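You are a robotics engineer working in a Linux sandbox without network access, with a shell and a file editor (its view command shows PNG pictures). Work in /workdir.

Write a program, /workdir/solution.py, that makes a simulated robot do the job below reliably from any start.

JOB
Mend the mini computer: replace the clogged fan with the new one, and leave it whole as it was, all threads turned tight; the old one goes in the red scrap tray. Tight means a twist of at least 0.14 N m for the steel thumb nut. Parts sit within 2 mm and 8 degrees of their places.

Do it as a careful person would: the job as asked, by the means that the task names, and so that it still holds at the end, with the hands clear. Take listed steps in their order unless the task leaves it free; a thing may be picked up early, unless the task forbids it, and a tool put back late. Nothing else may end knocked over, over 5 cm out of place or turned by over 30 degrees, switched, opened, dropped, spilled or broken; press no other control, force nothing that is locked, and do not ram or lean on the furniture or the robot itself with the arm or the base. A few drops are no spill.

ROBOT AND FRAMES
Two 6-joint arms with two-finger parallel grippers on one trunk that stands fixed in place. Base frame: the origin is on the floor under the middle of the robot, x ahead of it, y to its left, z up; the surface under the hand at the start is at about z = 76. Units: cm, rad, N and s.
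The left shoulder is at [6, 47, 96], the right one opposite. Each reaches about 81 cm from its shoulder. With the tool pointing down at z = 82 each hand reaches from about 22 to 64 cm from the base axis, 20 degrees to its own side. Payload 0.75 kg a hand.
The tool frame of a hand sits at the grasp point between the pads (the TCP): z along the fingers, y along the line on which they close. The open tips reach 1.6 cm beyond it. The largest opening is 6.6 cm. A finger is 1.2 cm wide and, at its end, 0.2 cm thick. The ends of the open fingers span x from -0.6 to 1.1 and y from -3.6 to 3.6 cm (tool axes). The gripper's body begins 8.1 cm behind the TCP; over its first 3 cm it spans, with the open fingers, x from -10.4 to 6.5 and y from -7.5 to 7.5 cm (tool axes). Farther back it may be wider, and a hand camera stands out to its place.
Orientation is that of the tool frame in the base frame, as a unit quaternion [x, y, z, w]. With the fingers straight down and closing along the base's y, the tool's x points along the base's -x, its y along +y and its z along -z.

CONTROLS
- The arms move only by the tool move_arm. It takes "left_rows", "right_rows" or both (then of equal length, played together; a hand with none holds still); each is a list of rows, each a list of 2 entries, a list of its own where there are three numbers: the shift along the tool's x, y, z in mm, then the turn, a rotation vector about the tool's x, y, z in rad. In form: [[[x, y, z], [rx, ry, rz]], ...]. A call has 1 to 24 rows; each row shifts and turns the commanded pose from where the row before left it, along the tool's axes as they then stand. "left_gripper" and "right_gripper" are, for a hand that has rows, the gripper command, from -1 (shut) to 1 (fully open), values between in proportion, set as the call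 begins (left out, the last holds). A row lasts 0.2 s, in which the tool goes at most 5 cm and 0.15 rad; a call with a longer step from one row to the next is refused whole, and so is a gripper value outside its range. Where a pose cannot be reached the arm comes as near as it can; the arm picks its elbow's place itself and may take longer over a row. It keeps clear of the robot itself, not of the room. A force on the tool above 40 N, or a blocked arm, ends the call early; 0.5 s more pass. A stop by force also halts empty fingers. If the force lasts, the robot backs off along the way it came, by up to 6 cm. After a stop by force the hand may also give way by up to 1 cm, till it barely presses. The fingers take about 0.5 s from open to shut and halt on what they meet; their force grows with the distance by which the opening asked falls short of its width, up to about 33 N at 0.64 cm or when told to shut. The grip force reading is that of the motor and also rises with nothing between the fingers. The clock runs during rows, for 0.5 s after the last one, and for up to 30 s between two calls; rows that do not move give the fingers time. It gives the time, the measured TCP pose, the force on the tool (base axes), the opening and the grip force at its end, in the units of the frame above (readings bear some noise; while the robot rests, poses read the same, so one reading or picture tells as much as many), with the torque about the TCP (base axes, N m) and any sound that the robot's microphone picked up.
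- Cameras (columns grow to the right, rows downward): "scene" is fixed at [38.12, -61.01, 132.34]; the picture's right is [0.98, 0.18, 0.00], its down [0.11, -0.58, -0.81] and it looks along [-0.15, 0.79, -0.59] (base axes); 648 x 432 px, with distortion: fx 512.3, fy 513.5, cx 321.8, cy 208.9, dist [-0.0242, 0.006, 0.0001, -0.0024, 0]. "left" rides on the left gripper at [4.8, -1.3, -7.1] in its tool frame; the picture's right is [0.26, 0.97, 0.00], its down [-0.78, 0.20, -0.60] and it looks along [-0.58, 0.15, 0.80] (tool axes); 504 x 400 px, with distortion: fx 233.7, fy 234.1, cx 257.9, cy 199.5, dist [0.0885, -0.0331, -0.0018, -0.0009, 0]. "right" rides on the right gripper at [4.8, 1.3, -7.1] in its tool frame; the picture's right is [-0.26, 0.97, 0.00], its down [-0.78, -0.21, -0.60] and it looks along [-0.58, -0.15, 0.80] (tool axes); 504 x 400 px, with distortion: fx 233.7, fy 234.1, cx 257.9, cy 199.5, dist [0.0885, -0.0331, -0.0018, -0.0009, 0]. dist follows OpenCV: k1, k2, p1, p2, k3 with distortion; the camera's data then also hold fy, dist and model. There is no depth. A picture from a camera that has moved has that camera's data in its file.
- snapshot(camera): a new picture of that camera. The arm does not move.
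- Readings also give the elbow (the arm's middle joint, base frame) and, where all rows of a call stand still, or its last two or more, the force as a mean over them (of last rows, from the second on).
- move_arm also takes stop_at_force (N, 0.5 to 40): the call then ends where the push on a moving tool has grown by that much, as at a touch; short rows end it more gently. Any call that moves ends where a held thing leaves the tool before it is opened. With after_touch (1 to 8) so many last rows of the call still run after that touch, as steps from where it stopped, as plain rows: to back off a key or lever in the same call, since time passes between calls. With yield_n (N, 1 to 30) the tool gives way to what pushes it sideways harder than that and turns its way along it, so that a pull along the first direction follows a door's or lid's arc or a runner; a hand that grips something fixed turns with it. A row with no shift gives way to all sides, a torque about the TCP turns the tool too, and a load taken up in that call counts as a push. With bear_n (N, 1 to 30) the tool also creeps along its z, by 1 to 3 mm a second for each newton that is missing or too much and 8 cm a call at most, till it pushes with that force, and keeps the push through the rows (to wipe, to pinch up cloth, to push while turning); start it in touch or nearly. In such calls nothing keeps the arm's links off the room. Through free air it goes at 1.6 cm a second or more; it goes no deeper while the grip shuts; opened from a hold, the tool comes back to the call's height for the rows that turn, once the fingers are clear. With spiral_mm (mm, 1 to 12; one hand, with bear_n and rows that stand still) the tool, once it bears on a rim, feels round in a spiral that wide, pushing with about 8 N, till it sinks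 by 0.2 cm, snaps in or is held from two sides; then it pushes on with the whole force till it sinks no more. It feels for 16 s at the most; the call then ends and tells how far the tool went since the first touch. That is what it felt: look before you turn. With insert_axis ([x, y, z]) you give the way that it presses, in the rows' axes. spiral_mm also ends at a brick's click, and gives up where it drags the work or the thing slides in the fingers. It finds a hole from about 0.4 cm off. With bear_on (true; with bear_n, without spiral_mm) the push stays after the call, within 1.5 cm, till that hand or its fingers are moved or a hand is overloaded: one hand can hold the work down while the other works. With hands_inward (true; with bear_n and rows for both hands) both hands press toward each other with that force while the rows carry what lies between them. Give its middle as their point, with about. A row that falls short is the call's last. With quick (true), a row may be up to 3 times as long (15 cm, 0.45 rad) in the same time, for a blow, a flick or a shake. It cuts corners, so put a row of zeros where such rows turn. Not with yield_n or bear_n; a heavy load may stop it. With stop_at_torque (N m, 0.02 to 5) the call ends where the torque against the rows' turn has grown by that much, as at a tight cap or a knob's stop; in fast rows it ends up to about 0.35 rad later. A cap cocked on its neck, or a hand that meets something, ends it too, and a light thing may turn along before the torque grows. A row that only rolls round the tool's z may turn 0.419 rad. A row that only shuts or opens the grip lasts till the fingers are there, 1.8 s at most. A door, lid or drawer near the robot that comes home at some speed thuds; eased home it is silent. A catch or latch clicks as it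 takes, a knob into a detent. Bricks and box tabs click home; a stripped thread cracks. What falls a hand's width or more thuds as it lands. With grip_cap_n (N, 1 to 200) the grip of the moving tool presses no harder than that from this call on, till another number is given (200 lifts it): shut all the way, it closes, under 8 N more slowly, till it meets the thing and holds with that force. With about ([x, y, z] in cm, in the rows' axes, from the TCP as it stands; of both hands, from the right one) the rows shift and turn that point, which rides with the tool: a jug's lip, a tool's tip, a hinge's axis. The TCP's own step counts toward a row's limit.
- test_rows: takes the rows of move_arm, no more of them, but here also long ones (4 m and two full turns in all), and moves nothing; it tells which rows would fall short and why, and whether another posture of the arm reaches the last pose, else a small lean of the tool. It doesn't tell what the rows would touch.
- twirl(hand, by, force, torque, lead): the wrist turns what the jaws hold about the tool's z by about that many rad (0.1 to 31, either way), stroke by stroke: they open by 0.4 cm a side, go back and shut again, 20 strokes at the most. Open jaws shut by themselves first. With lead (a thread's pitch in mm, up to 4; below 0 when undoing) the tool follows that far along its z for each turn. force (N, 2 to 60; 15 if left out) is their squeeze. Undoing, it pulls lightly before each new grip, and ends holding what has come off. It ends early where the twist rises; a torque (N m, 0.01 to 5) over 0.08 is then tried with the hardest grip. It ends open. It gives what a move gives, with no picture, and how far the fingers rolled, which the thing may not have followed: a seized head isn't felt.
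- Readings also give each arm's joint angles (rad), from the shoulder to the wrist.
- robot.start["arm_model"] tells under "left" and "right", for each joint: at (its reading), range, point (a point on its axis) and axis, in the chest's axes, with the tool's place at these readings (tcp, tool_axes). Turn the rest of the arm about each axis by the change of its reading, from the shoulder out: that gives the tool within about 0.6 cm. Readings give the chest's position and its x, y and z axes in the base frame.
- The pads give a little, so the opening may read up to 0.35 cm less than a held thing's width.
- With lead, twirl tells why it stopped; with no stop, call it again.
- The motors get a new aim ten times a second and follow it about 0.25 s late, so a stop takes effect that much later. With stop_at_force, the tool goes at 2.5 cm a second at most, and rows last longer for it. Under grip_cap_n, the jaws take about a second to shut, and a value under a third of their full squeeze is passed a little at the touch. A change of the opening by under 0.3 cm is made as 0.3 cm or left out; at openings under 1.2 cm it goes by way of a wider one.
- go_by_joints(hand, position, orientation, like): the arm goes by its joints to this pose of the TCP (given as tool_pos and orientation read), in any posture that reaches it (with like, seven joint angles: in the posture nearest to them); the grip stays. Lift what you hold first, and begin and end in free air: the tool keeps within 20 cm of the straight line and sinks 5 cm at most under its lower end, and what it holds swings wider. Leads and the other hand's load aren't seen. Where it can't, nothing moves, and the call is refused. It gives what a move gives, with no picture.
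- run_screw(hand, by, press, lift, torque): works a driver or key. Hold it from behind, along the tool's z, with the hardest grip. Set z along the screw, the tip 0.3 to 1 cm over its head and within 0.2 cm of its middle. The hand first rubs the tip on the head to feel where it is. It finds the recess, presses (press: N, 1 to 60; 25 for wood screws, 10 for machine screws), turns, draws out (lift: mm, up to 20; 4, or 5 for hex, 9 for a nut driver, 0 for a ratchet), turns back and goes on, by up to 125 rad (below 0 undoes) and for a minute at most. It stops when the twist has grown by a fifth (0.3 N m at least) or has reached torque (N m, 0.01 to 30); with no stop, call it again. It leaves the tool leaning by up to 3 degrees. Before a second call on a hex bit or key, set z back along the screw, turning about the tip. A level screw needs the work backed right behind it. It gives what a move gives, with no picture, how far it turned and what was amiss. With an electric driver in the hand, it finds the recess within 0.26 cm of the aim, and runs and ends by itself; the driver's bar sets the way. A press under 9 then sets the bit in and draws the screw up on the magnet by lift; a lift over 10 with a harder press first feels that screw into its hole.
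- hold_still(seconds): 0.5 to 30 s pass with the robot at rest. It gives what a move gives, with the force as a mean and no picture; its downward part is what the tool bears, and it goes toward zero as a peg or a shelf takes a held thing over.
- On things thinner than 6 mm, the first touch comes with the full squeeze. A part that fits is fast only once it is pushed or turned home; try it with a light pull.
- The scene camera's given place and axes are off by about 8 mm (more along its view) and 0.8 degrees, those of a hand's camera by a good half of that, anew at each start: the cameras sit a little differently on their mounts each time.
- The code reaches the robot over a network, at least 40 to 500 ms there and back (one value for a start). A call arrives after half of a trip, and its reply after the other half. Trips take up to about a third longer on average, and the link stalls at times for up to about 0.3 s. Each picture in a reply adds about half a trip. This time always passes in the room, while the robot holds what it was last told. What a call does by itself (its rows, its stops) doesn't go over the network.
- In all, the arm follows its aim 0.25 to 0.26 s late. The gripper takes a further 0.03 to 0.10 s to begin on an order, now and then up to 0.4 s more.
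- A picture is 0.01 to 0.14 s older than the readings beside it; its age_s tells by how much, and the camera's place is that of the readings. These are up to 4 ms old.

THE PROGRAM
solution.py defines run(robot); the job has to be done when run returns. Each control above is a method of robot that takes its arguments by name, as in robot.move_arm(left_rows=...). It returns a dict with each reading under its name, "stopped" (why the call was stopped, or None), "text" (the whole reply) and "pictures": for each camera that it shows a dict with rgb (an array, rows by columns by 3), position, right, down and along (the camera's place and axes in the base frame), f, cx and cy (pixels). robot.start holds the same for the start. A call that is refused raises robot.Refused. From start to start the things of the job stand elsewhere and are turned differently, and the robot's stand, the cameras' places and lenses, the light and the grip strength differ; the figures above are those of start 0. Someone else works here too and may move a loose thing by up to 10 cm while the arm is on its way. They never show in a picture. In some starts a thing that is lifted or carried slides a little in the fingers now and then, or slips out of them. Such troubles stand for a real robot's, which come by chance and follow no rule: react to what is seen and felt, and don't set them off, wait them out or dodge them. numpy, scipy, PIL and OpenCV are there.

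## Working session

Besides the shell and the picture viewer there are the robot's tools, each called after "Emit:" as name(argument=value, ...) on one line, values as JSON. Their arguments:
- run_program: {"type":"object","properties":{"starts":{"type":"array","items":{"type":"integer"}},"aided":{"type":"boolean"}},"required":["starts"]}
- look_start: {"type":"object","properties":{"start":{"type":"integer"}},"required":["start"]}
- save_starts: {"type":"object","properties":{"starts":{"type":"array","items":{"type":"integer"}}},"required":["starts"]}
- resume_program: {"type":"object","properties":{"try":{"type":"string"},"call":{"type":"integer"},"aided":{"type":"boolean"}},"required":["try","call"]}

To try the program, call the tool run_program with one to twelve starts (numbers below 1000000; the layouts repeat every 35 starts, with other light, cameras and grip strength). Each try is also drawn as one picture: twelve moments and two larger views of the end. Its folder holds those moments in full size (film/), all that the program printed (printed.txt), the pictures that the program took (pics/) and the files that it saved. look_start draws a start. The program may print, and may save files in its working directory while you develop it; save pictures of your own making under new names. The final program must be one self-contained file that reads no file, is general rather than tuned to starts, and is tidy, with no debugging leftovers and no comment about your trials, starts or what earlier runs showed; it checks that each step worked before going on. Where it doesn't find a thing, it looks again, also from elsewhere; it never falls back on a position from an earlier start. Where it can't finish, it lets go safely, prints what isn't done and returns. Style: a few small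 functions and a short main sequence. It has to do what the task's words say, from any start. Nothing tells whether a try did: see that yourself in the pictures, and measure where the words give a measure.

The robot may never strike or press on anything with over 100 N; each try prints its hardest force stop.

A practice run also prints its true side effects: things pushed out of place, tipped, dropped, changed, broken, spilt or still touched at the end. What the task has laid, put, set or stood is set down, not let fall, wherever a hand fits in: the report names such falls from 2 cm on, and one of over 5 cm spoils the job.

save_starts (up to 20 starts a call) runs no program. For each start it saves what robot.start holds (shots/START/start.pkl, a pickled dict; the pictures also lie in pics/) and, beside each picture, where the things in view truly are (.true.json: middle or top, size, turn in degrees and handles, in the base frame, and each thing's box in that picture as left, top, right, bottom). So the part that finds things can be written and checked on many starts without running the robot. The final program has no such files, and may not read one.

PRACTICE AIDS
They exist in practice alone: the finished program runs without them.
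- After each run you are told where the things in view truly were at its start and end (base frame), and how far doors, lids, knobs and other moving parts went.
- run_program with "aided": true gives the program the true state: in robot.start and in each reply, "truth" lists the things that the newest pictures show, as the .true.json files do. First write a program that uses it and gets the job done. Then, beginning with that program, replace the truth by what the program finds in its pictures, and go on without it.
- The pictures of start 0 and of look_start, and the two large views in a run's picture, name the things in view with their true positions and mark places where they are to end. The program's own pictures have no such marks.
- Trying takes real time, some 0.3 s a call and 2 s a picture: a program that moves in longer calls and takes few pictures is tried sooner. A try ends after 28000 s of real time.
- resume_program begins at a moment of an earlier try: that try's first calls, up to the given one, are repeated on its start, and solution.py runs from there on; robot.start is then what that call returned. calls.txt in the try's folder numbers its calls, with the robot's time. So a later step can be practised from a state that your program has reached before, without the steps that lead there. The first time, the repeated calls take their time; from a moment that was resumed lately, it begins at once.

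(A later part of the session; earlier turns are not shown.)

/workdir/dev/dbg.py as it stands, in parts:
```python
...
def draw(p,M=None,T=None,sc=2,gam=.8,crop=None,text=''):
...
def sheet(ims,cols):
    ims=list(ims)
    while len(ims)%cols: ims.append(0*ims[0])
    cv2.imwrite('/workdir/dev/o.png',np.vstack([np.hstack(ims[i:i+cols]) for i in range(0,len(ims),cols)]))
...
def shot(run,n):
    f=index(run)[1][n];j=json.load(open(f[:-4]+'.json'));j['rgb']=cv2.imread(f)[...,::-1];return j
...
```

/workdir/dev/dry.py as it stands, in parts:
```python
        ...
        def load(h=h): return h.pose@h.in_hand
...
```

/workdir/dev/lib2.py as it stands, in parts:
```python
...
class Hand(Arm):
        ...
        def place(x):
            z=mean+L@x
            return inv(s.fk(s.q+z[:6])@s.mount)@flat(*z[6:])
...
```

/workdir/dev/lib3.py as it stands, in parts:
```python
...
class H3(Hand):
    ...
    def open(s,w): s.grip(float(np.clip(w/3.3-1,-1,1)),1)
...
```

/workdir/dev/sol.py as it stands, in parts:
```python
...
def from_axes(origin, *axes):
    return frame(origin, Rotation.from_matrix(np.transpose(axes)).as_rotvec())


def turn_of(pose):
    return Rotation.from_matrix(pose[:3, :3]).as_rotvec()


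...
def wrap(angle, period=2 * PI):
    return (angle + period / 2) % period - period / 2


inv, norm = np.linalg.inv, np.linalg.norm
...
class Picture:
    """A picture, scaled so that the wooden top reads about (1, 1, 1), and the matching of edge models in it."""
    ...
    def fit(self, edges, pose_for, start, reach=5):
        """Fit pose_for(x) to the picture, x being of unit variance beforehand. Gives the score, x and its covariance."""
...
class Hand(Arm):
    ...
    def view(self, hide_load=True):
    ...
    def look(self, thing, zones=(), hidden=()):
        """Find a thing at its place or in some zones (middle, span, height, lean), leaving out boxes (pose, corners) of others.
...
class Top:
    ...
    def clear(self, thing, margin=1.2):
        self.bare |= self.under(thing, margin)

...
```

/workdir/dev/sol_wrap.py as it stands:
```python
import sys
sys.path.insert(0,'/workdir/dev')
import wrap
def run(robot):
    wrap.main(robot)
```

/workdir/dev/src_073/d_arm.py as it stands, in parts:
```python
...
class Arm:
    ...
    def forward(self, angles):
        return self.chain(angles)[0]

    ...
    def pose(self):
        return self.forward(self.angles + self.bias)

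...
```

View /workdir/dev/o.png

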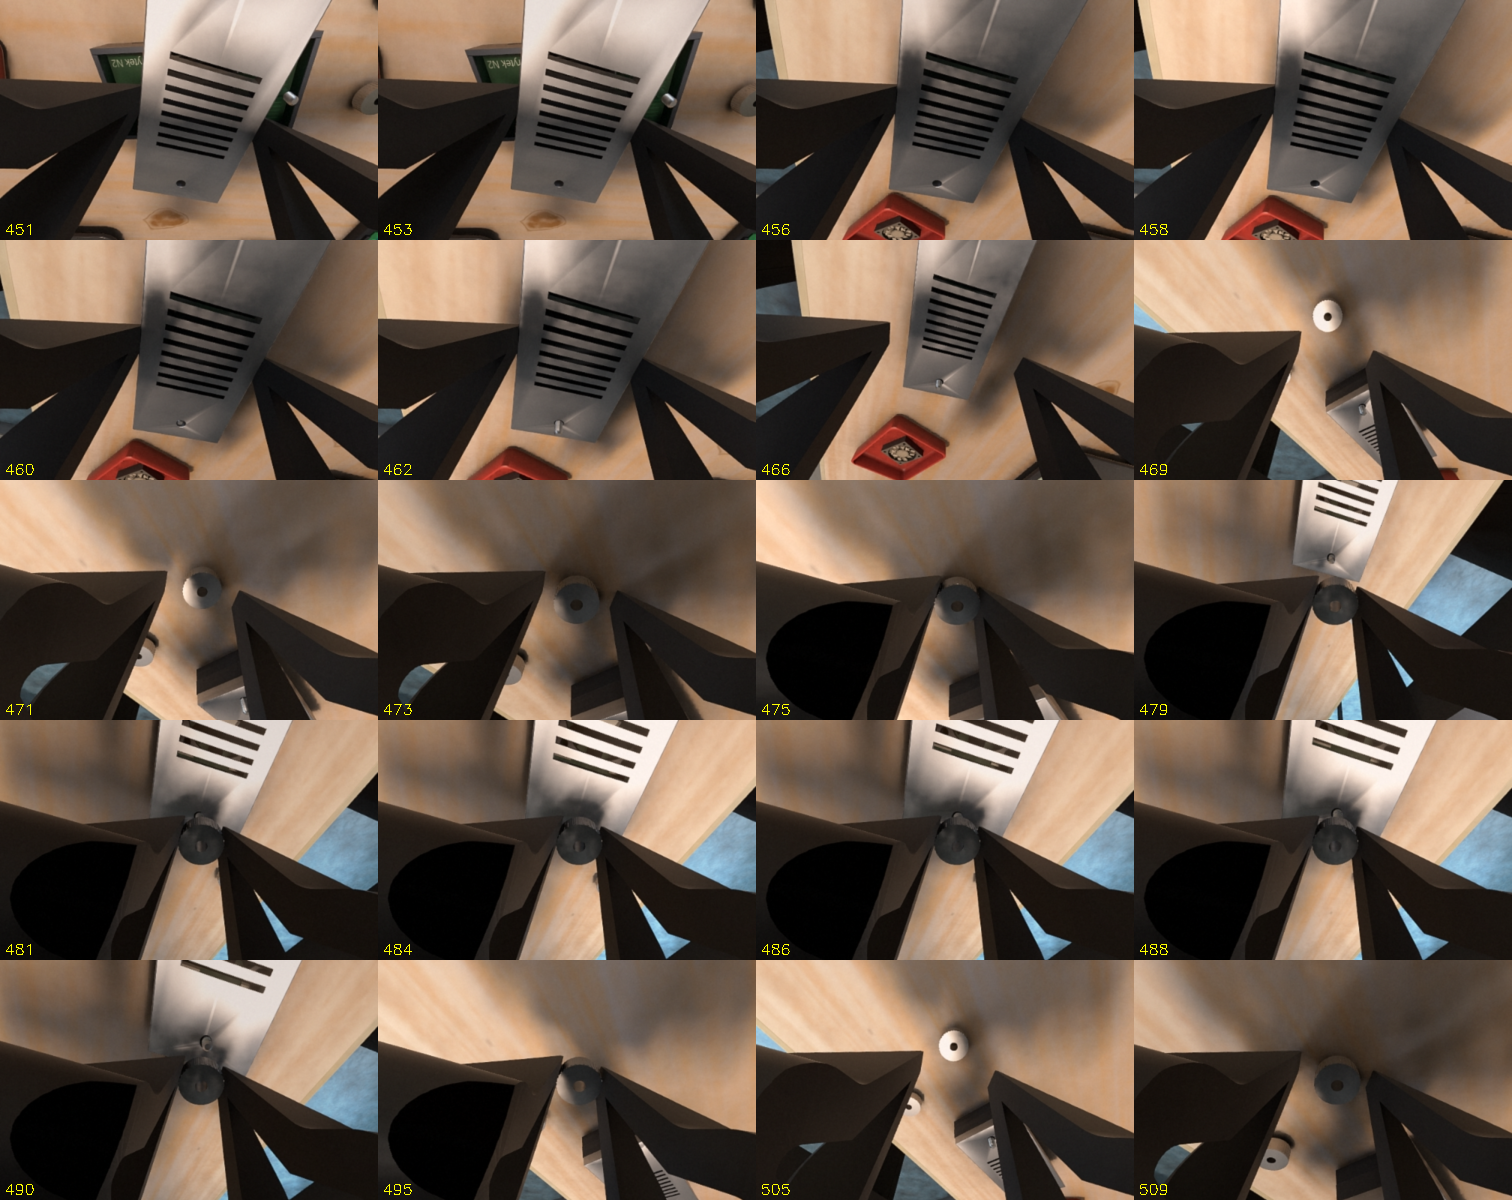

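```bash
cd /workdir/dev; cat wrap.py; cat lg.sh; sed -n '1,200p' src/c_picture.py | sed -n '34,130p'; grep -n "VENTS\|SHUT_CASE\|^LID\b\|^LID =" src/b_models.py
```

```text
"""Dev harness: logging, truth errors, checkpoints."""
import sys,pickle,os,time,functools,traceback
sys.path.insert(0,'/workdir/dev')
import sol
from sol import *
from dbg import draw
G=dict(n=0,t=0,truth=[],depth=0,looks=[],reply=None)
LOG=None
def log(*a):
    print('%4d %6.1f '%(G['n'],G['t'])+'  '*G['depth']+' '.join(str(np.round(x,2)) if isinstance(x,(np.ndarray,float)) else str(x) for x in a),file=LOG,flush=True)
class Proxy:
    def __init__(s,r): s.r=r;s.start=r.start;s.Refused=r.Refused
    def __getattr__(s,name):
        f=getattr(s.r,name)
        def g(**k):
            G['n']+=1
            try: r=f(**k)
            except s.Refused as e: log('REFUSED',name,e);raise
            if name=='hold_still': log('hold',k)
            G['t']=r.get('t',G['t']) or G['t']
            if 'truth' in r and name=='snapshot': G['truth']=r['truth']
            if name!='snapshot': G['reply']=r
            h=[l for l in r['text'].split('\n') if 'heard' in l]
            if h or r['stopped']: log('!!',name,h,r['stopped'],[k for k in r if 'heard' in k or 'sound' in k])
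            return r
        return g
NAMES={'case':'mini computer case','lid':'vented lid','nut':'steel thumb nut','old fan':'clogged fan','new fan':'new fan','tray':'red scrap tray'}
def tr(thing,pose):
    t=[x for x in G['truth'] if x['name']==NAMES[thing.name] and 'centre' in x]
    if not t: return None
    t=min(t,key=lambda x:norm(np.array(x['centre'][:2])-pose[:2,3]))
    return t
def err(thing,pose):
    t=tr(thing,pose)
    if not t: return ''
    d=pose[:3,3]-[*t['centre'][:2],t['foot_top_z'][0]]
    return 'err %s %.1f tilt %s'%(np.round(d,2),np.degrees(wrap(place_of(pose)[2]-np.radians(t['yaw']),thing.period or 1e-9)),t['tilt'])
last={}
def keep(cls,name):
    f=getattr(cls,name)
    def g(*a,**k):
        last[name]=r=f(*a,**k);return r
    setattr(cls,name,g)
def save_pic(p,M,T,text):
    os.makedirs('v',exist_ok=True)
    cv2.imwrite('v/%04d.jpg'%G['n'],draw(p,M,T,2,text='%d %s'%(G['n'],text)),[1,85])
    G['looks'].append((G['n'],text,{k:v for k,v in p.shot.items() if k!='rgb'},p.camera,T,G['truth']))
def score_of(p,M,T):
    px,n,way,w,seen=p.find_edges(M,T,1.5)
    return w@np.exp(-.5*(way/.7)**2)/max(seen.sum(),.4*p.faces(M,inv(T)[:3,3]).sum()+1),seen.sum()
def nm(x):
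    return x.side if isinstance(x,Hand) else x.name if isinstance(x,Thing) else x if isinstance(x,(int,float,str)) else np.round(x[:3,3],2) if isinstance(x,np.ndarray) and x.shape==(4,4) else np.round(x,2) if isinstance(x,np.ndarray) and x.size<4 else ''
def trace(owner,name,after=None):
    f=getattr(owner,name)
    @functools.wraps(f)
    def g(*a,**k):
        if not after: log(name,*[nm(x) for x in a])
        G['depth']+=1
        try: r=f(*a,**k)
        finally: G['depth']-=1
        if after: after(r,*a,**k)
        return r
    setattr(owner,name,g)
def after_look(r,hand,thing,*a,**k):
    p=last['view'];T=inv(hand.pose@hand.mount)@thing.pose;s,n=score_of(p,thing.edges,T)
    log('look',hand.side,thing.name,bool(r),'s %.2f n %d'%(s,n),thing.place,thing.lie if thing.fallen else '',err(thing,thing.pose),'tool',(inv(thing.pose)@hand.pose)[:3,3])
    save_pic(p,thing.edges,T,'%s %.2f'%(thing.name,s))
def after_load(r,hand,*a,**k):
    p=last['view'];T=inv(hand.mount)@hand.in_hand;s,n=score_of(p,hand.load.edges,T)
    log('load',hand.side,hand.load.name,'s %.2f n %d'%(s,n),hand.in_hand[:3,3],'at',r[:3,3],'tilt %.1f'%np.degrees(np.arccos(min(1,r[2,2]))),err(hand.load,r))
    save_pic(p,hand.load.edges,T,'held %s %.2f'%(hand.load.name,s))
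def force(h): r=G['reply'];return r[h.side+'_ft_force'][2]
def install():
    keep(Hand,'view')
    def record(name):
        f=getattr(Hand,name)
        def g(h,*a,**k):
            import copy
            r,h.robot=h.robot,None;h.partner.robot=None;st=copy.deepcopy((h,a));h.robot=h.partner.robot=r
            out=f(h,*a,**k);st[0].angles=h.angles.copy();G.setdefault('calls',[]).append((G['n'],name,*st));return out
        setattr(Hand,name,g)
    record('look');record('check_load');record('left_behind')
    trace(Hand,'left_behind',lambda r,*a:log('left_behind',r,a[-1]))
    trace(Hand,'look',after_look);trace(Hand,'check_load',after_load)
    trace(Hand,'calibrate',lambda r,h:log('calibrate',h.side,h.mount_score,h.mount[:3,3]))
    trace(Arm,'press',lambda r,h,f:log('press',h.side,f,'F',force(h),'z %.2f'%h.pose[2,3]))
    trace(Arm,'grip',lambda r,h,f:log('grip',h.side,f,h.opening))
    trace(Arm,'roll',lambda r,h,f,*a,**k:log('roll',h.side,float(f),r,'tw %.3f'%G['reply'][h.side+'_wrist_torque'][2],'F',force(h),'q6 %.2f'%h.angles[5],'z %.2f'%h.pose[2,3]))
    for owner,names in ((Bench,'rest find approach take set_down park pass_on release spot'),(sol,'come_to_nut turn_nut lift_from_case shift_case bring_case_near take_upright right_nut drag_free lift_free check_lid recover find_nut let_go tidy_up plan_pull pull_old_fan put_on_nut')):
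        for n in names.split():
            if hasattr(owner,n): trace(owner,n)
    trace(sol,'examine_nut',lambda r,b,h,n:log('examine','%.2f'%r[0],'tip %.2f'%r[1],r[2],float(r[3]),err(n,on_table(r[2],r[3])),G.pop('post','')))
    fp=sol.fit_posture
    def fp2(p,n,tip,yaw):
        r=fp(p,n,tip,yaw);d=G.setdefault('pd',{});d.setdefault((tip,yaw),[]).append(r[0])
        if len(d)==38 and len(d[tip,yaw])==3: G['post']=np.array([max(np.mean(v) for k,v in d.items() if k[0]==t) for t in (0,.8,PI/2,PI)]);del G['pd']
        return r
    sol.fit_posture=fp2
    go,send=Arm.go,Arm.send
    def go2(h,goal,step=2.5,touching=False):
        rec=dict(side=h.side,n=G['n'],start=h.angles.copy(),was=h.wanted.copy(),aim0=h.aim.copy(),slack=h.slack.copy(),touching=touching,load=h.load and h.load.name,step=step)
        try: go(h,goal,step,touching)
        finally: rec.update(end=h.angles.copy(),wanted=h.wanted.copy(),aims=last.get('aims'),J=h.chain(h.angles)[1]);G.setdefault('gos',[]).append(rec)
    rows=Arm.rows
    def rows2(h,aims): last['aims']=np.array(aims);return rows(h,aims)
    Arm.go,Arm.rows=go2,rows2
    f=sol.attempt
    def attempt(bench,step,*a):
        G['step']=G.get('step',-1)+1
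        if G['step']<G.get('skip',0): return True
        if G['step']>=G.get('until',99): raise SystemExit
        robot=bench.robot;bench.robot=None
        for h in bench.hands:h.robot=None
        os.makedirs('ck',exist_ok=True);pickle.dump((bench,G['n']),open('ck/%d.pkl'%G['step'],'wb'))
        bench.robot=robot
        for h in bench.hands:h.robot=robot
        log('=== STEP',G['step'],step.__name__);G.setdefault('marks',[]).append('%d:%d'%(G['step'],G['n']))
        return f(bench,step,*a)
    sol.attempt=attempt
    def pr(*a):
        print(G['n'],*a);log('PRINT',*a);e=sys.exc_info()[1]
        if e is not None and not isinstance(e,Trouble): print('CRASH',traceback.format_exc(limit=-3));log(traceback.format_exc())
    sol.print=pr
def main(robot,resume=None,until=99,fix=None):
    global LOG
    LOG=open('log.txt','w');install();robot=Proxy(robot);G['until']=until;t0=time.process_time()
    if resume:
        bench,G['n']=pickle.load(open('/workdir/runs/%s/ck/%d.pkl'%resume,'rb'));G['skip']=resume[1]
        bench.robot=robot
        for h in bench.hands:h.robot=robot
        if fix: fix(bench)
        sol.Bench.__new__=lambda cls,*a:bench;sol.Bench.__init__=lambda *a:None
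    try: sol.run(robot)
    except SystemExit: pass
    except Exception: traceback.print_exc(limit=-4,file=sys.stdout);log(traceback.format_exc())
    finally:
        pickle.dump(G['looks'],open('looks.pkl','wb'));pickle.dump(G.get('gos'),open('gos.pkl','wb'));pickle.dump(G.get('calls'),open('calls.pkl','wb'))
        print('calls',G['n'],'t',G['t'],'cpu %.0f'%(time.process_time()-t0),' '.join(G.get('marks',[])))
def renew(bench):
    """Give a bench of an older checkpoint the present models."""
    new=object.__new__(sol.Bench);BENCH_INIT(new,bench.robot)
    edges={len(getattr(sol,k)):getattr(sol,k) for k in 'SHUT_CASE WALLS CLOGGED_CASE EMPTY_CASE CASE_ENDS'.split()}
    for k in 'case lid old_fan new_fan tray'.split():
        a,b=getattr(bench,k),getattr(new,k);b.place,b.lie,b.fallen=a.place,a.lie,a.fallen
        if k=='case': b.edges=edges[len(a.edges)]
        setattr(bench,k,b)
    for a,b in zip(bench.nuts,new.nuts): b.place,b.lie,b.fallen,b.undone=a.place,a.lie,a.fallen,(bench.undone[a] if hasattr(bench,'undone') else a.undone)
    bench.nuts=new.nuts
    if not hasattr(bench,'stand'): bench.stand=bench.case.place
BENCH_INIT=sol.Bench.__init__
# lg.sh RUN FROM TO : condensed log
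awk -v a=$2 -v b=$3 '$1>=a && $1<=b' /workdir/runs/$1/log.txt | grep -v "grip \|press \|let_go\|rest \|roll \|  find \|approach\|tidy_up\|release\|park \|${4:-xxxx}" | sed 's/  */ /g; s/\[ /[/g; s/ \]/]/g' | cut -d' ' -f2,4- | cut -c1-${5:-125}

    def hide(self, pose, corners):
        points = apply(inv(self.camera) @ pose, corners)
        if points[:, 2].min() > 2:
            self.cover(self.project(points))

    def plain(self):
        """Where bare wood shows. Faint edges and tints, as shadows and grain make them, count only if they join strong ones."""
        level = self.image.mean(2)
        red, _, blue = (cv2.blur(self.image, (3, 3)).transpose(2, 0, 1) - level) / (level + .1) * (self.shot["rgb"][..., 0] < 245)
        step = cv2.morphologyEx(np.log(level + .4), cv2.MORPH_GRADIENT, np.ones((3, 3)))
        odd = np.max([step / .1, blue / .11, red / .3, 4 - level / .07], 0) * (1 - self.hidden)
        parts = cv2.connectedComponents(np.uint8(odd > 1))[1]
        return np.uint8(~np.isin(parts, parts[odd > 2]))

    def off_colour(self, thing, pose):
        """How much the colours tell against a thing at a pose (camera frame): its skin must not be green like the
        circuit board, and of the fans only the clean one has a hub far brighter than its blades."""
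        if thing.skin is None:
            return 0
        skin, hub = (self.read(self.image, self.project(apply(pose, points))[None])[0] for points in (thing.skin, HUB))
        wrong_fan = thing.clean is not None and thing.clean != (np.median(hub.mean(1)) > 4.5 * np.median(skin.mean(1)))
        return np.mean(skin @ [-1.25, 2, -1.25] > .02) + .45 * wrong_fan

    @staticmethod
    def response(edges, change):
        """How well colour changes (..., edge, rgb) agree with the contrast expected at the edges."""
        weights = edges[:, 6:10].astype(np.float32)
        return np.einsum("...ec,ec->...e", change, weights[:, :3]) + weights[:, 3] * np.abs(change @ np.full(3, 1 / 3, np.float32))

    @staticmethod
    def faces(edges, eyes):
        """Which edges show to cameras at these points of the model's frame."""
        return eyes @ edges[:, 10:].T >= (edges[:, :3] * edges[:, 10:]).sum(1)

    def contrast(self, edges, places, height, width):
        """For many places at once: how well the colours to both sides of the model's edges suit it."""
        view = inv(self.camera)
        cos, sin, zero = np.cos(places[:, 2]), np.sin(places[:, 2]), 0 * places[:, 2]
        turns = view[:3, :3] @ np.array([[cos, -sin, zero], [sin, cos, zero], [zero, zero, zero + 1]]).transpose(2, 0, 1)
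        origins = apply(view, np.c_[places[:, :2], zero + TABLE + height])
        outward = width * np.cross(edges[:, 3:6], [0, 0, 1])
        inner, outer = (self.project(np.float32(points) @ np.float32(turns).transpose(0, 2, 1) + np.float32(origins[:, None]))
                        for points in (edges[:, :3] - outward, edges[:, :3] + outward))
        facing = self.faces(edges, -np.einsum("nij,ni->nj", turns, origins))
        seen = facing & (self.read(self.hidden, inner) + self.read(self.hidden, outer) == 0)
        response = self.response(edges, self.read(self.image, inner) - self.read(self.image, outer))
        return (seen * response / (np.abs(response) + .12)).sum(1) / np.maximum(seen.sum(1), .6 * facing.sum(1) + 1)

    def scan(self, edges, height, middle, span, keep=4):
        """The likeliest distinct places within span (x, y, yaw) of middle, searched from coarse to fine."""
        radius = norm(edges[:, :2], axis=1).max()
        unit = np.array([1, 1, 1 / radius])
        width = min(.6, radius / 4)
        places = middle + np.array(list(itertools.product(*[width * u * np.arange(-(s // (width * u)), s // (width * u) + 1)
                                                            for s, u in zip(span, unit)])))
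        for level in range(3):
            some = edges[::max(1, len(edges) // (50 << level))]
            scores = np.concatenate([self.contrast(some, part, height, width) for part in np.array_split(places, len(places) // 4000 + 1)])
            places, width = places[np.argsort(-scores)], width / 2
            if level < 2:
                around = np.array(list(itertools.product(*[(-1, 0, 1) if s else (0,) for s in span]))) * width * unit
                places = np.unique((places[:150, None] + around).reshape(-1, 3).round(4), axis=0)
        best = []
        while len(places) and len(best) < keep:
            best.append(places[0])
            places = places[norm((places - places[0]) / unit, axis=1) > .45]
        return best

    def find_edges(self, edges, pose, reach):
        """For each edge of a model at a pose (camera frame): its pixel, its normal, the way to the nearest
        suitable edge in the picture, the weight of that find, and whether the edge is in view."""
        pixels = self.project(apply(pose, edges[:, :3]))
        along = self.project(apply(pose, edges[:, :3] + .01 * edges[:, 3:6])) - pixels
        along /= norm(along, axis=1)[:, None] + 1e-12
        normals = along[:, ::-1] * [-1, 1]
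        offsets = np.arange(-reach - 1.5, reach + 1.6, .5)
        profile = sum(self.read(self.image, pixels + k * along + offsets[:, None, None] * normals) for k in (-1, 0, 1)) / 3
        slope = np.maximum(self.response(edges, profile[:-2] - profile[2:]), 0)
        peaks = (slope[1:-1] >= slope[:-2]) & (slope[1:-1] > slope[2:])
        offsets, each = offsets[2:-2], np.arange(len(edges))
        best = np.argmax(peaks * np.sqrt(slope[1:-1]) * np.exp(-.5 * (offsets / (.7 * reach + .5)) ** 2)[:, None], 0)
        before, top, after = (slope[best + k, each] for k in range(3))
        ways = offsets[best] + .25 * np.clip((before - after) / np.minimum(before - 2 * top + after, -1e-9), -1, 1)
        seen = self.faces(edges, inv(pose)[:3, 3]) & (self.read(self.hidden, pixels[None])[0] == 0)
        return pixels, normals, ways, seen * peaks[best, each] * top ** 2 / (top ** 2 + .02 ** 2), seen

    def fit(self, edges, pose_for, start, reach=5):
        """Fit pose_for(x) to the picture, x being of unit variance beforehand. Gives the score, x and its covariance."""
        x, identity = np.array(start, float), np.eye(len(start))
        for reach in np.geomspace(reach, 1.5, 7):
            pose = pose_for(x)
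            pixels, normals, ways, weights, seen = self.find_edges(edges, pose, reach)
            slopes = np.array([((self.project(apply(pose_for(x + 1e-4 * unit), edges[:, :3])) - pixels) * normals).sum(1) * 1e4
                               for unit in identity])
            change = 0 * x
            for _ in range(4):
38:LID = np.vstack([LID_FACE, box(6.1, 2.9, 0, GREY, FRONT)])
40:VENTS = np.array(list(itertools.product((-2.1, 2.1), (-1.8, 1.8), [LID_TOP])))
42:SHUT_CASE = np.vstack([moved(LID_FACE, frame([0, 0, RIM])), box(6.1, 2.9, 0, GREY, FRONT)])
```

```bash
cd /workdir/dev; cp sol_wrap.py /workdir/solution.py
```

```text
(no output)
```

Emit:
run_program(starts=[619], aided=true)

```text
start 619: the program ran to its end; ended at 1405 s after 786 calls; force stops 0; side effects: none; picture: runs/080_start619/film.png
truly, at the start (base frame, cm): mini computer case middle [35.5, 5.6, 78.1], turned -97.0 degrees; vented lid middle [35.5, 5.6, 78.9], turned -97.0 degrees; new fan middle [46.8, -6.8, 76.5], turned 77.0 degrees; steel thumb nut middle [36.1, 10.4, 80.0], turned -97.0 degrees; steel thumb nut middle [35.0, 0.8, 80.0], turned -97.0 degrees; clogged fan middle [35.5, 5.6, 77.9], turned -97.0 degrees; red scrap tray top [35.5, -12.3, 76.4], turned -25.0 degrees; red scrap tray middle [35.5, -12.3, 77.1], turned -25.0 degrees; green practice board middle [54.5, 31.5, 77.4], turned -90.0 degrees; steel board holder middle [54.5, 31.5, 76.7], turned -90.0 degrees; soldering iron middle [61.1, 19.5, 79.9], turned -90.0 degrees; soldering iron rest middle [61.0, 21.0, 78.3], turned -90.0 degrees; empty white reel middle [48.5, -24.5, 77.2], turned -70.0 degrees; kitchen scale tare button middle [57.4, -17.5, 77.9], slid to -0.0 (shut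 0.0, open 0.2); white battery charger middle [67.0, 36.5, 77.7], turned -88.0 degrees
truly, at the end (base frame, cm): mini computer case middle [33.9, 5.2, 78.1], turned -94.0 degrees; vented lid middle [33.8, 5.3, 78.9], turned -93.0 degrees; new fan middle [33.9, 5.2, 77.9], turned -4.0 degrees; steel thumb nut middle [34.2, 10.0, 80.0], turned -37.0 degrees; steel thumb nut middle [33.6, 0.5, 80.0], turned -94.0 degrees; clogged fan middle [35.5, -12.3, 76.9], turned 50.0 degrees; red scrap tray top [35.5, -12.3, 76.4], turned -25.0 degrees; red scrap tray middle [35.5, -12.3, 77.1], turned -25.0 degrees; empty white reel middle [48.5, -24.5, 77.2], turned -70.0 degrees; green practice board middle [54.5, 31.5, 77.4], turned -90.0 degrees; steel board holder middle [54.5, 31.5, 76.7], turned -90.0 degrees; mug middle [58.0, -32.0, 80.7], turned -120.0 degrees; kitchen scale tare button middle [57.4, -17.5, 77.9], slid to -0.0 (shut 0.0, open 0.2); top desk drawer middle [43.5, -16.9, 61.8], slid to 0.0 (shut 0.0, open 36.0)
truly, parts that move: kitchen scale tare button slides from 0 (shut) to 2 (open) mm: -0 at the start, -0 to -0 on the way, -0 at the end; top desk drawer slides from 0 (shut) to 360 (open) mm: 0 at the start, 0 to 0 on the way, 0 at the end; spray head slides from 0 (shut) to 5 (open) mm: -0 at the start, -0 to -0 on the way, -0 at the end
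calls 786 t 1404.4 cpu 93 0:0 1:50 2:164 3:273 4:299 5:351 6:427 7:471 8:609 9:774 10:784
```

```bash
cd /workdir/dev; cp good_078.py /workdir/solution.py
```

```text
(no output)
```

```bash
cd /workdir/dev; grep calibrate ../runs/080_start619/log.txt | cut -c1-120; sh lg.sh 080_start619 471 505 | cut -c1-130; sed -n '1,45p' src/b_models.py; sed -n '130,145p' src/c_picture.py; cat t7.py
```

```text
  11   18.6 calibrate right 0.9 [ 4.86  1.74 -6.82]
  33   59.1 calibrate left 0.89 [ 3.86 -1.33 -6.68]
471 look left lid True s 0.88 n 232 [34.53 5.8 2.55] [2.44 -0. 0.01] err [-0.37 0.2 -0.16] 0.4 tilt 0 tool [-0.67 -0. 6.22]
471 === STEP 7 screw_on_nut
471 put_on_nut nut
471 bring_case_near 
471 take_upright nut
471 take left nut [0.11 -0.11 1.76]
474 look left nut True s 0.77 n 56 [35.97 18.98 -2.1] err [-0.33 -0.02 0.] -0.0 tilt 0 tool [0.13 0.23 7.87]
476 look left nut True s 0.79 n 55 [35.98 19. -2.1] err [-0.32 0. -0.] -0.0 tilt 0 tool [0.18 -0.12 3.64]
478 look left nut True s 0.74 n 55 [35.95 18.98 -2.1] err [-0.35 -0.02 0.] -0.0 tilt 0 tool [0.09 -0.29 1.65]
480 look left nut True s 0.76 n 55 [35.97 19.03 -2.1] err [-0.33 0.03 -0.] 0.0 tilt 0 tool [0.18 -0.01 1.86]
482 load left nut s 0.77 n 34 [0.12 0. 1.81] at [36.02 18.88 76.12] tilt 1.3 err [-0.28 0.08 0.02] 0.0 tilt 0
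485 look left case True s 0.85 n 149 [34.53 5.77 2.56] err [-0.37 0.17 0.] 0.9 tilt 0 tool [4.9 0.11 11.72]
487 look left case True s 0.74 n 135 [34.53 5.63 2.56] err [-0.37 0.03 0.] 0.6 tilt 0 tool [4.93 -0.1 7.4]
488 load left nut s 0.61 n 34 [0.12 0. 1.82] at [30.59 8.4 81.57] tilt 1.5 err [-0.41 0. -0.03] -0.0 tilt 0
490 look left case True s 0.69 n 122 [34.59 5.67 2.56] err [-0.31 0.07 0.] 1.0 tilt 0 tool [4.97 0.03 6.25]
492 look left case True s 0.72 n 132 [34.55 5.68 2.56] err [-0.35 0.08 0.] 0.8 tilt 0 tool [4.83 -0.01 6.45]
494 look left case True s 0.71 n 128 [34.53 5.68 2.57] err [-0.37 0.08 0.] 1.0 tilt 0 tool [4.86 0. 6.46]
499 look left case True s 0.55 n 126 [34.41 6.52 2.69] err [-0.79 0.32 0.] 0.1 tilt 0 tool [4.37 0.03 5.61]
500 load left nut s 0.60 n 34 [0.13 0. 1.81] at [30.59 8.38 79.8] tilt 1.4 err [-0.31 0.08 -0.] -0.0 tilt 0
501 turn_nut nut -5.6 8 0.05 0.41
# ---------------------------------------------------------------- edge models
# A row is a point, its tangent (the inside lies to the left), the contrast from outside to inside
# (weights of red, green, blue and of brightness either way) and the direction from which the edge shows.

DARK, LIGHT, ANY = (-.33, -.33, -.33, 0), (.33, .33, .33, 0), (0, 0, 0, 1)
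GREY, RED, BLACK, HOLE = (-.7, 0, .7, .7), (1, -.6, -.4, 0), (.3, -1.4, .5, 0), (.4, -.33, -1, .5)
FRONT, BACK = 1, -1


def line(start, end, contrast, side=0, spacing=.3):
    start, way = np.array(start, float), np.subtract(end, start)
    count, tangent = max(1, round(norm(way) / spacing)), way / norm(way)
    return np.array([[*(start + way * (i + 1) / (count + 1)), *tangent, *contrast, *(side * np.cross(tangent, [0, 0, 1]))]
                     for i in range(count)])


def outline(corners, z, *look, **spacing):
    return np.vstack([line([*a, z], [*b, z], *look, **spacing) for a, b in zip(corners, np.roll(corners, -1, 0))])


def box(half_x, half_y, z, *look, **spacing):
    return outline([(-half_x, -half_y), (half_x, -half_y), (half_x, half_y), (-half_x, half_y)], z, *look, **spacing)


def ring(radius, z, contrast, side=0, count=20):
    return np.array([[radius * cos, radius * sin, z, -sin, cos, 0, *contrast, side * cos, side * sin, 0]
                     for angle in np.arange(count) * 2 * PI / count for cos, sin in [(np.cos(angle), np.sin(angle))]])


def moved(edges, pose):
    return np.c_[apply(pose, edges[:, :3]), edges[:, 3:6] @ pose[:3, :3].T, edges[:, 6:10], edges[:, 10:] @ pose[:3, :3].T]


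STUD, STUD_TOP, RIM, LID_TOP, SEAT = 4.8, 4.3, 2.5, 3.3, 1.4
GUIDE = np.vstack([line([2.2, 2.25, 1.7], [-2.2, 2.25, 1.7], LIGHT, FRONT, .2), line([-2, 2.11, 1.7], [2, 2.11, 1.7], LIGHT, BACK, .2)])
LID_FACE = np.vstack([box(6.1, 2.9, .8, GREY, BACK), box(6.1, 2.9, .8, ANY, FRONT)]
                     + [moved(box(.105, 1.9, .8, DARK, spacing=.5), frame([x, 0, 0])) for x in np.arange(-3.5, 4) * .604])
LID = np.vstack([LID_FACE, box(6.1, 2.9, 0, GREY, FRONT)])
LID_SKIN = np.array(list(itertools.product((-5, -4, -3, 3, 4, 5), (-1.8, -.9, .9, 1.8), [.8])))
VENTS = np.array(list(itertools.product((-2.1, 2.1), (-1.8, 1.8), [LID_TOP])))
BLADES, HUB = np.vstack([ring(1.1, .9, ANY, 0, 11), ring(1.5, .9, ANY, 0, 13)])[:, :3], ring(.4, 1, ANY, 0, 7)[:, :3]
SHUT_CASE = np.vstack([moved(LID_FACE, frame([0, 0, RIM])), box(6.1, 2.9, 0, GREY, FRONT)])
WALLS = np.vstack([box(6.1, 2.9, RIM, GREY, BACK), box(6.1, 2.9, 0, GREY, FRONT), box(5.83, 2.65, RIM, DARK, BACK), box(5.83, 2.65, RIM, ANY, FRONT)])
NEW_FAN = np.vstack([box(2, 2, 1, BLACK, BACK), box(2, 2, 0, BLACK, FRONT), ring(.66, 1.02, LIGHT)])
OLD_FACE = np.vstack([box(2, 2, 1, ANY, FRONT), ring(1.87, 1, DARK), ring(.81, .96, LIGHT)])
            for _ in range(4):
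                trust = weights / (1 + ((ways - change @ slopes) / (.3 * reach)) ** 2) ** 2 / 1.5 ** 2
                information = (slopes * trust) @ slopes.T + identity
                change = np.linalg.solve(information, slopes @ (trust * ways) - x)
            x += change
        hits = weights @ np.exp(-.5 * ((ways - change @ slopes) / .7) ** 2)
        return hits / max(seen.sum(), .4 * self.faces(edges, inv(pose)[:3, 3]).sum() + 1), x, inv(information)


from dbg import *
run='077_start607'
d,ix=index(run)
T={int(l.split()[0]):float(l.split()[1]) for l in open(d+'/calls.txt') if l[0].isdigit()}
def nominal(s): return from_axes([4.8, -1.27 * s, -7.06], [.2562 * s, .9666, 0], [-.7758, .2055 * s, -.5966], [-.5767, .1532 * s, .8025])
for n in sorted(ix):
    if 575<T[n]<760 and 'scene' not in ix[n]:
        j=json.load(open(ix[n][:-4]+'.json'));s=1 if 'left' in ix[n] else -1
        P=from_axes(j['position'],j['right'],j['down'],j['along'])@inv(nominal(s))
        print(n,T[n],'LR'[s<0],P[:3,3].round(1),'x',P[:3,0].round(1),'z',P[:3,2].round(1),'bulk',apply(P,[-8.2,0,-10.2]).round(0))
```

```bash
cd /workdir/dev; grep -n "def forward" -B1 -A6 src/d_arm.py; grep -n "def solve" -A22 src/d_arm.py; grep -n "def pose" -B1 -A3 src/d_arm.py; cat > t11.py <<'E'
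from dbg import *
import copy,sol
from scipy.optimize import least_squares
def nominal(s): return from_axes([4.8, -1.27 * s, -7.06], [.2562 * s, .9666, 0], [-.7758, .2055 * s, -.5966], [-.5767, .1532 * s, .8025])
calls={c[0]:c for c in pickle.load(open('/workdir/runs/080_start619/calls.pkl','rb'))}
def setup(h,run,n):
    j=shot(run,n);P=from_axes(j['position'],j['right'],j['down'],j['along'])@inv(nominal(1))
    def res(q):
        D=inv(P)@h.forward(q);return np.r_[D[:3,3],20*turn_of(D)]
    h.angles=least_squares(res,h.angles).x
    def snap():
        p=Picture(j);p.camera=h.pose@h.mount;return p
    h.snapshot=snap
if __name__=='__main__':
    _,_,h,(case,*_)=calls[485]
    case.place=np.array([34.9,5.2,case.place[2]+.5])
    ims=[];fit=Picture.fit;F=[]
    def fit2(p,e,f,s,r=5):
        o=fit(p,e,f,s,r);F.append((o[0],o[1]@o[1],f(o[1])));return o
    Picture.fit=fit2
    case.place=np.array([34.95,5.2,np.radians(85)]) if abs(wrap(case.place[2]-np.radians(85)))<1.6 else np.array([34.95,5.2,np.radians(-95)])
    for n in (479,481,484,486,488,490):
        setup(h,'079_start619',n);F.clear();r=h.look(case)
        print(n,r,case.place,'tool',(inv(case.pose)@h.pose)[:3,3])
        for s,xx,T in F: print('     %.2f %.0f'%(s,xx),(inv(T)@inv(h.mount))[:3,3])
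        ims.append(draw(h.view(),case.edges,inv(h.pose@h.mount)@case.pose,2,text=str(n))[:400,250:850])
    sheet(ims,3)
E
python t11.py
```

```text
46-
47:    def forward(self, angles):
48-        return self.chain(angles)[0]
49-
50-    @property
51-    def pose(self):
52-        return self.forward(self.angles + self.bias)
53-
54:    def solve(self, goal, seed=None, bend=.25, roll=3.0):
55-        """Angles that give a pose, with the elbow and the wrist well bent; None if there are none."""
56-        if norm(apply(goal, [0, 0, -20]) - self.pivots[1]) > 60.6 * np.cos(bend / 2):
57-            return None
58-        angles = self.zero.copy() if seed is None else seed.copy()
59-        for _ in range(50):
60-            pose, jacobian = self.chain(angles)
61-            change = np.linalg.solve(jacobian, np.r_[goal[:3, 3] - pose[:3, 3], turn_of(goal @ inv(pose))])
62-            angles += change * min(1, .4 / (np.abs(change).max() + 1e-12))
63-            if np.abs(change).max() < 1e-5:
64-                angles[5] = wrap(angles[5] - self.bias[5]) + self.bias[5]
65-                read = angles - self.bias
66-                inside = np.all(((read > self.limits[:, 0] + .04) & (read < self.limits[:, 1] - .04))[:5])
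67-                return angles if inside and min(read[2], read[4]) > .8 * bend and abs(read[5]) < roll else None
68-        return None
69-
70-    def reaches(self, *poses):
71-        """Whether the arm has these poses with room to spare and the hand clear of the robot's stand."""
72-        return all(np.all(norm(np.maximum(middles[:, ::2] - STAND_EDGE, 0), axis=1) > radii + 2.3)
73-                   and self.solve(pose, bend=.5, roll=2.75) is not None for pose in poses for middles, radii in [self.spheres(pose, 0)])
74-
75-    def above(self, pose, rise):
76-        """A raised pose, drawn in toward the shoulder if the arm is too short for it."""
50-    @property
51:    def pose(self):
52-        return self.forward(self.angles + self.bias)
53-
54-    def solve(self, goal, seed=None, bend=.25, roll=3.0):
479 True [35.59  6.87  1.67] tool [ 5.1  0.  11.4]
     0.11 0 [ 6.87  0.33 11.47]
     0.34 3 [ 6.89  0.04 11.47]
     0.85 0 [ 5.1  0.  11.4]
     0.85 0 [ 5.1  0.  11.4]
     0.85 1 [ 5.09  0.   11.4 ]
     0.85 1 [ 5.09  0.   11.4 ]
     0.66 0 [ 5.7   0.03 11.45]
     0.66 0 [ 5.7   0.03 11.44]
481 True [35.6   6.88  1.67] tool [ 5.02 -0.    7.37]
     0.62 0 [ 5.02 -0.    7.37]
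     0.62 0 [ 5.02 -0.    7.37]
     0.61 0 [ 4.42 -0.    7.37]
     0.61 0 [ 4.42 -0.    7.37]
     0.62 0 [ 5.02 -0.    7.37]
     0.62 0 [ 5.02 -0.    7.37]
     0.54 0 [ 3.82 -0.    7.37]
     0.54 0 [ 3.82 -0.    7.37]
484 True [35.53  7.46  1.67] tool [4.38 0.03 6.55]
     0.59 0 [4.98 0.04 6.54]
     0.59 0 [4.98 0.04 6.54]
     0.58 0 [4.98 0.03 6.54]
     0.58 0 [4.98 0.03 6.54]
     0.60 0 [4.38 0.03 6.55]
     0.60 0 [4.38 0.03 6.55]
     0.53 0 [3.77 0.03 6.54]
     0.53 0 [3.77 0.03 6.54]
486 True [35.48  7.49  1.67] tool [4.8  0.01 6.28]
     0.45 0 [4.83 0.   6.29]
     0.48 0 [4.8  0.   6.28]
     0.45 0 [5.44 0.01 6.29]
     0.47 0 [5.4  0.   6.29]
     0.45 0 [4.83 0.01 6.29]
     0.48 0 [4.8  0.01 6.28]
     0.39 0 [3.63 0.01 6.29]
     0.43 0 [3.59 0.   6.28]
488 True [35.37  8.07  1.67] tool [ 4.37 -0.04  6.4 ]
     0.48 0 [ 4.97 -0.04  6.4 ]
     0.48 0 [ 4.97 -0.04  6.4 ]
     0.46 0 [ 5.57 -0.04  6.4 ]
     0.46 0 [ 5.57 -0.04  6.4 ]
     0.48 0 [ 4.97 -0.04  6.4 ]
     0.48 0 [ 4.97 -0.04  6.4 ]
     0.49 0 [ 4.37 -0.04  6.4 ]
     0.49 0 [ 4.37 -0.04  6.4 ]
490 False [35.37  8.07  1.67] tool [ 4.99 -0.04  6.45]
     0.39 0 [ 5.   -0.01  6.44]
     0.39 0 [ 5.   -0.01  6.44]
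     0.36 0 [ 3.79 -0.02  6.44]
     0.37 0 [ 3.79 -0.02  6.44]
     0.41 0 [ 4.39 -0.01  6.44]
     0.41 0 [ 4.39 -0.01  6.44]
     0.36 0 [ 6.21 -0.02  6.46]
     0.36 0 [ 6.2  -0.02  6.45]
```

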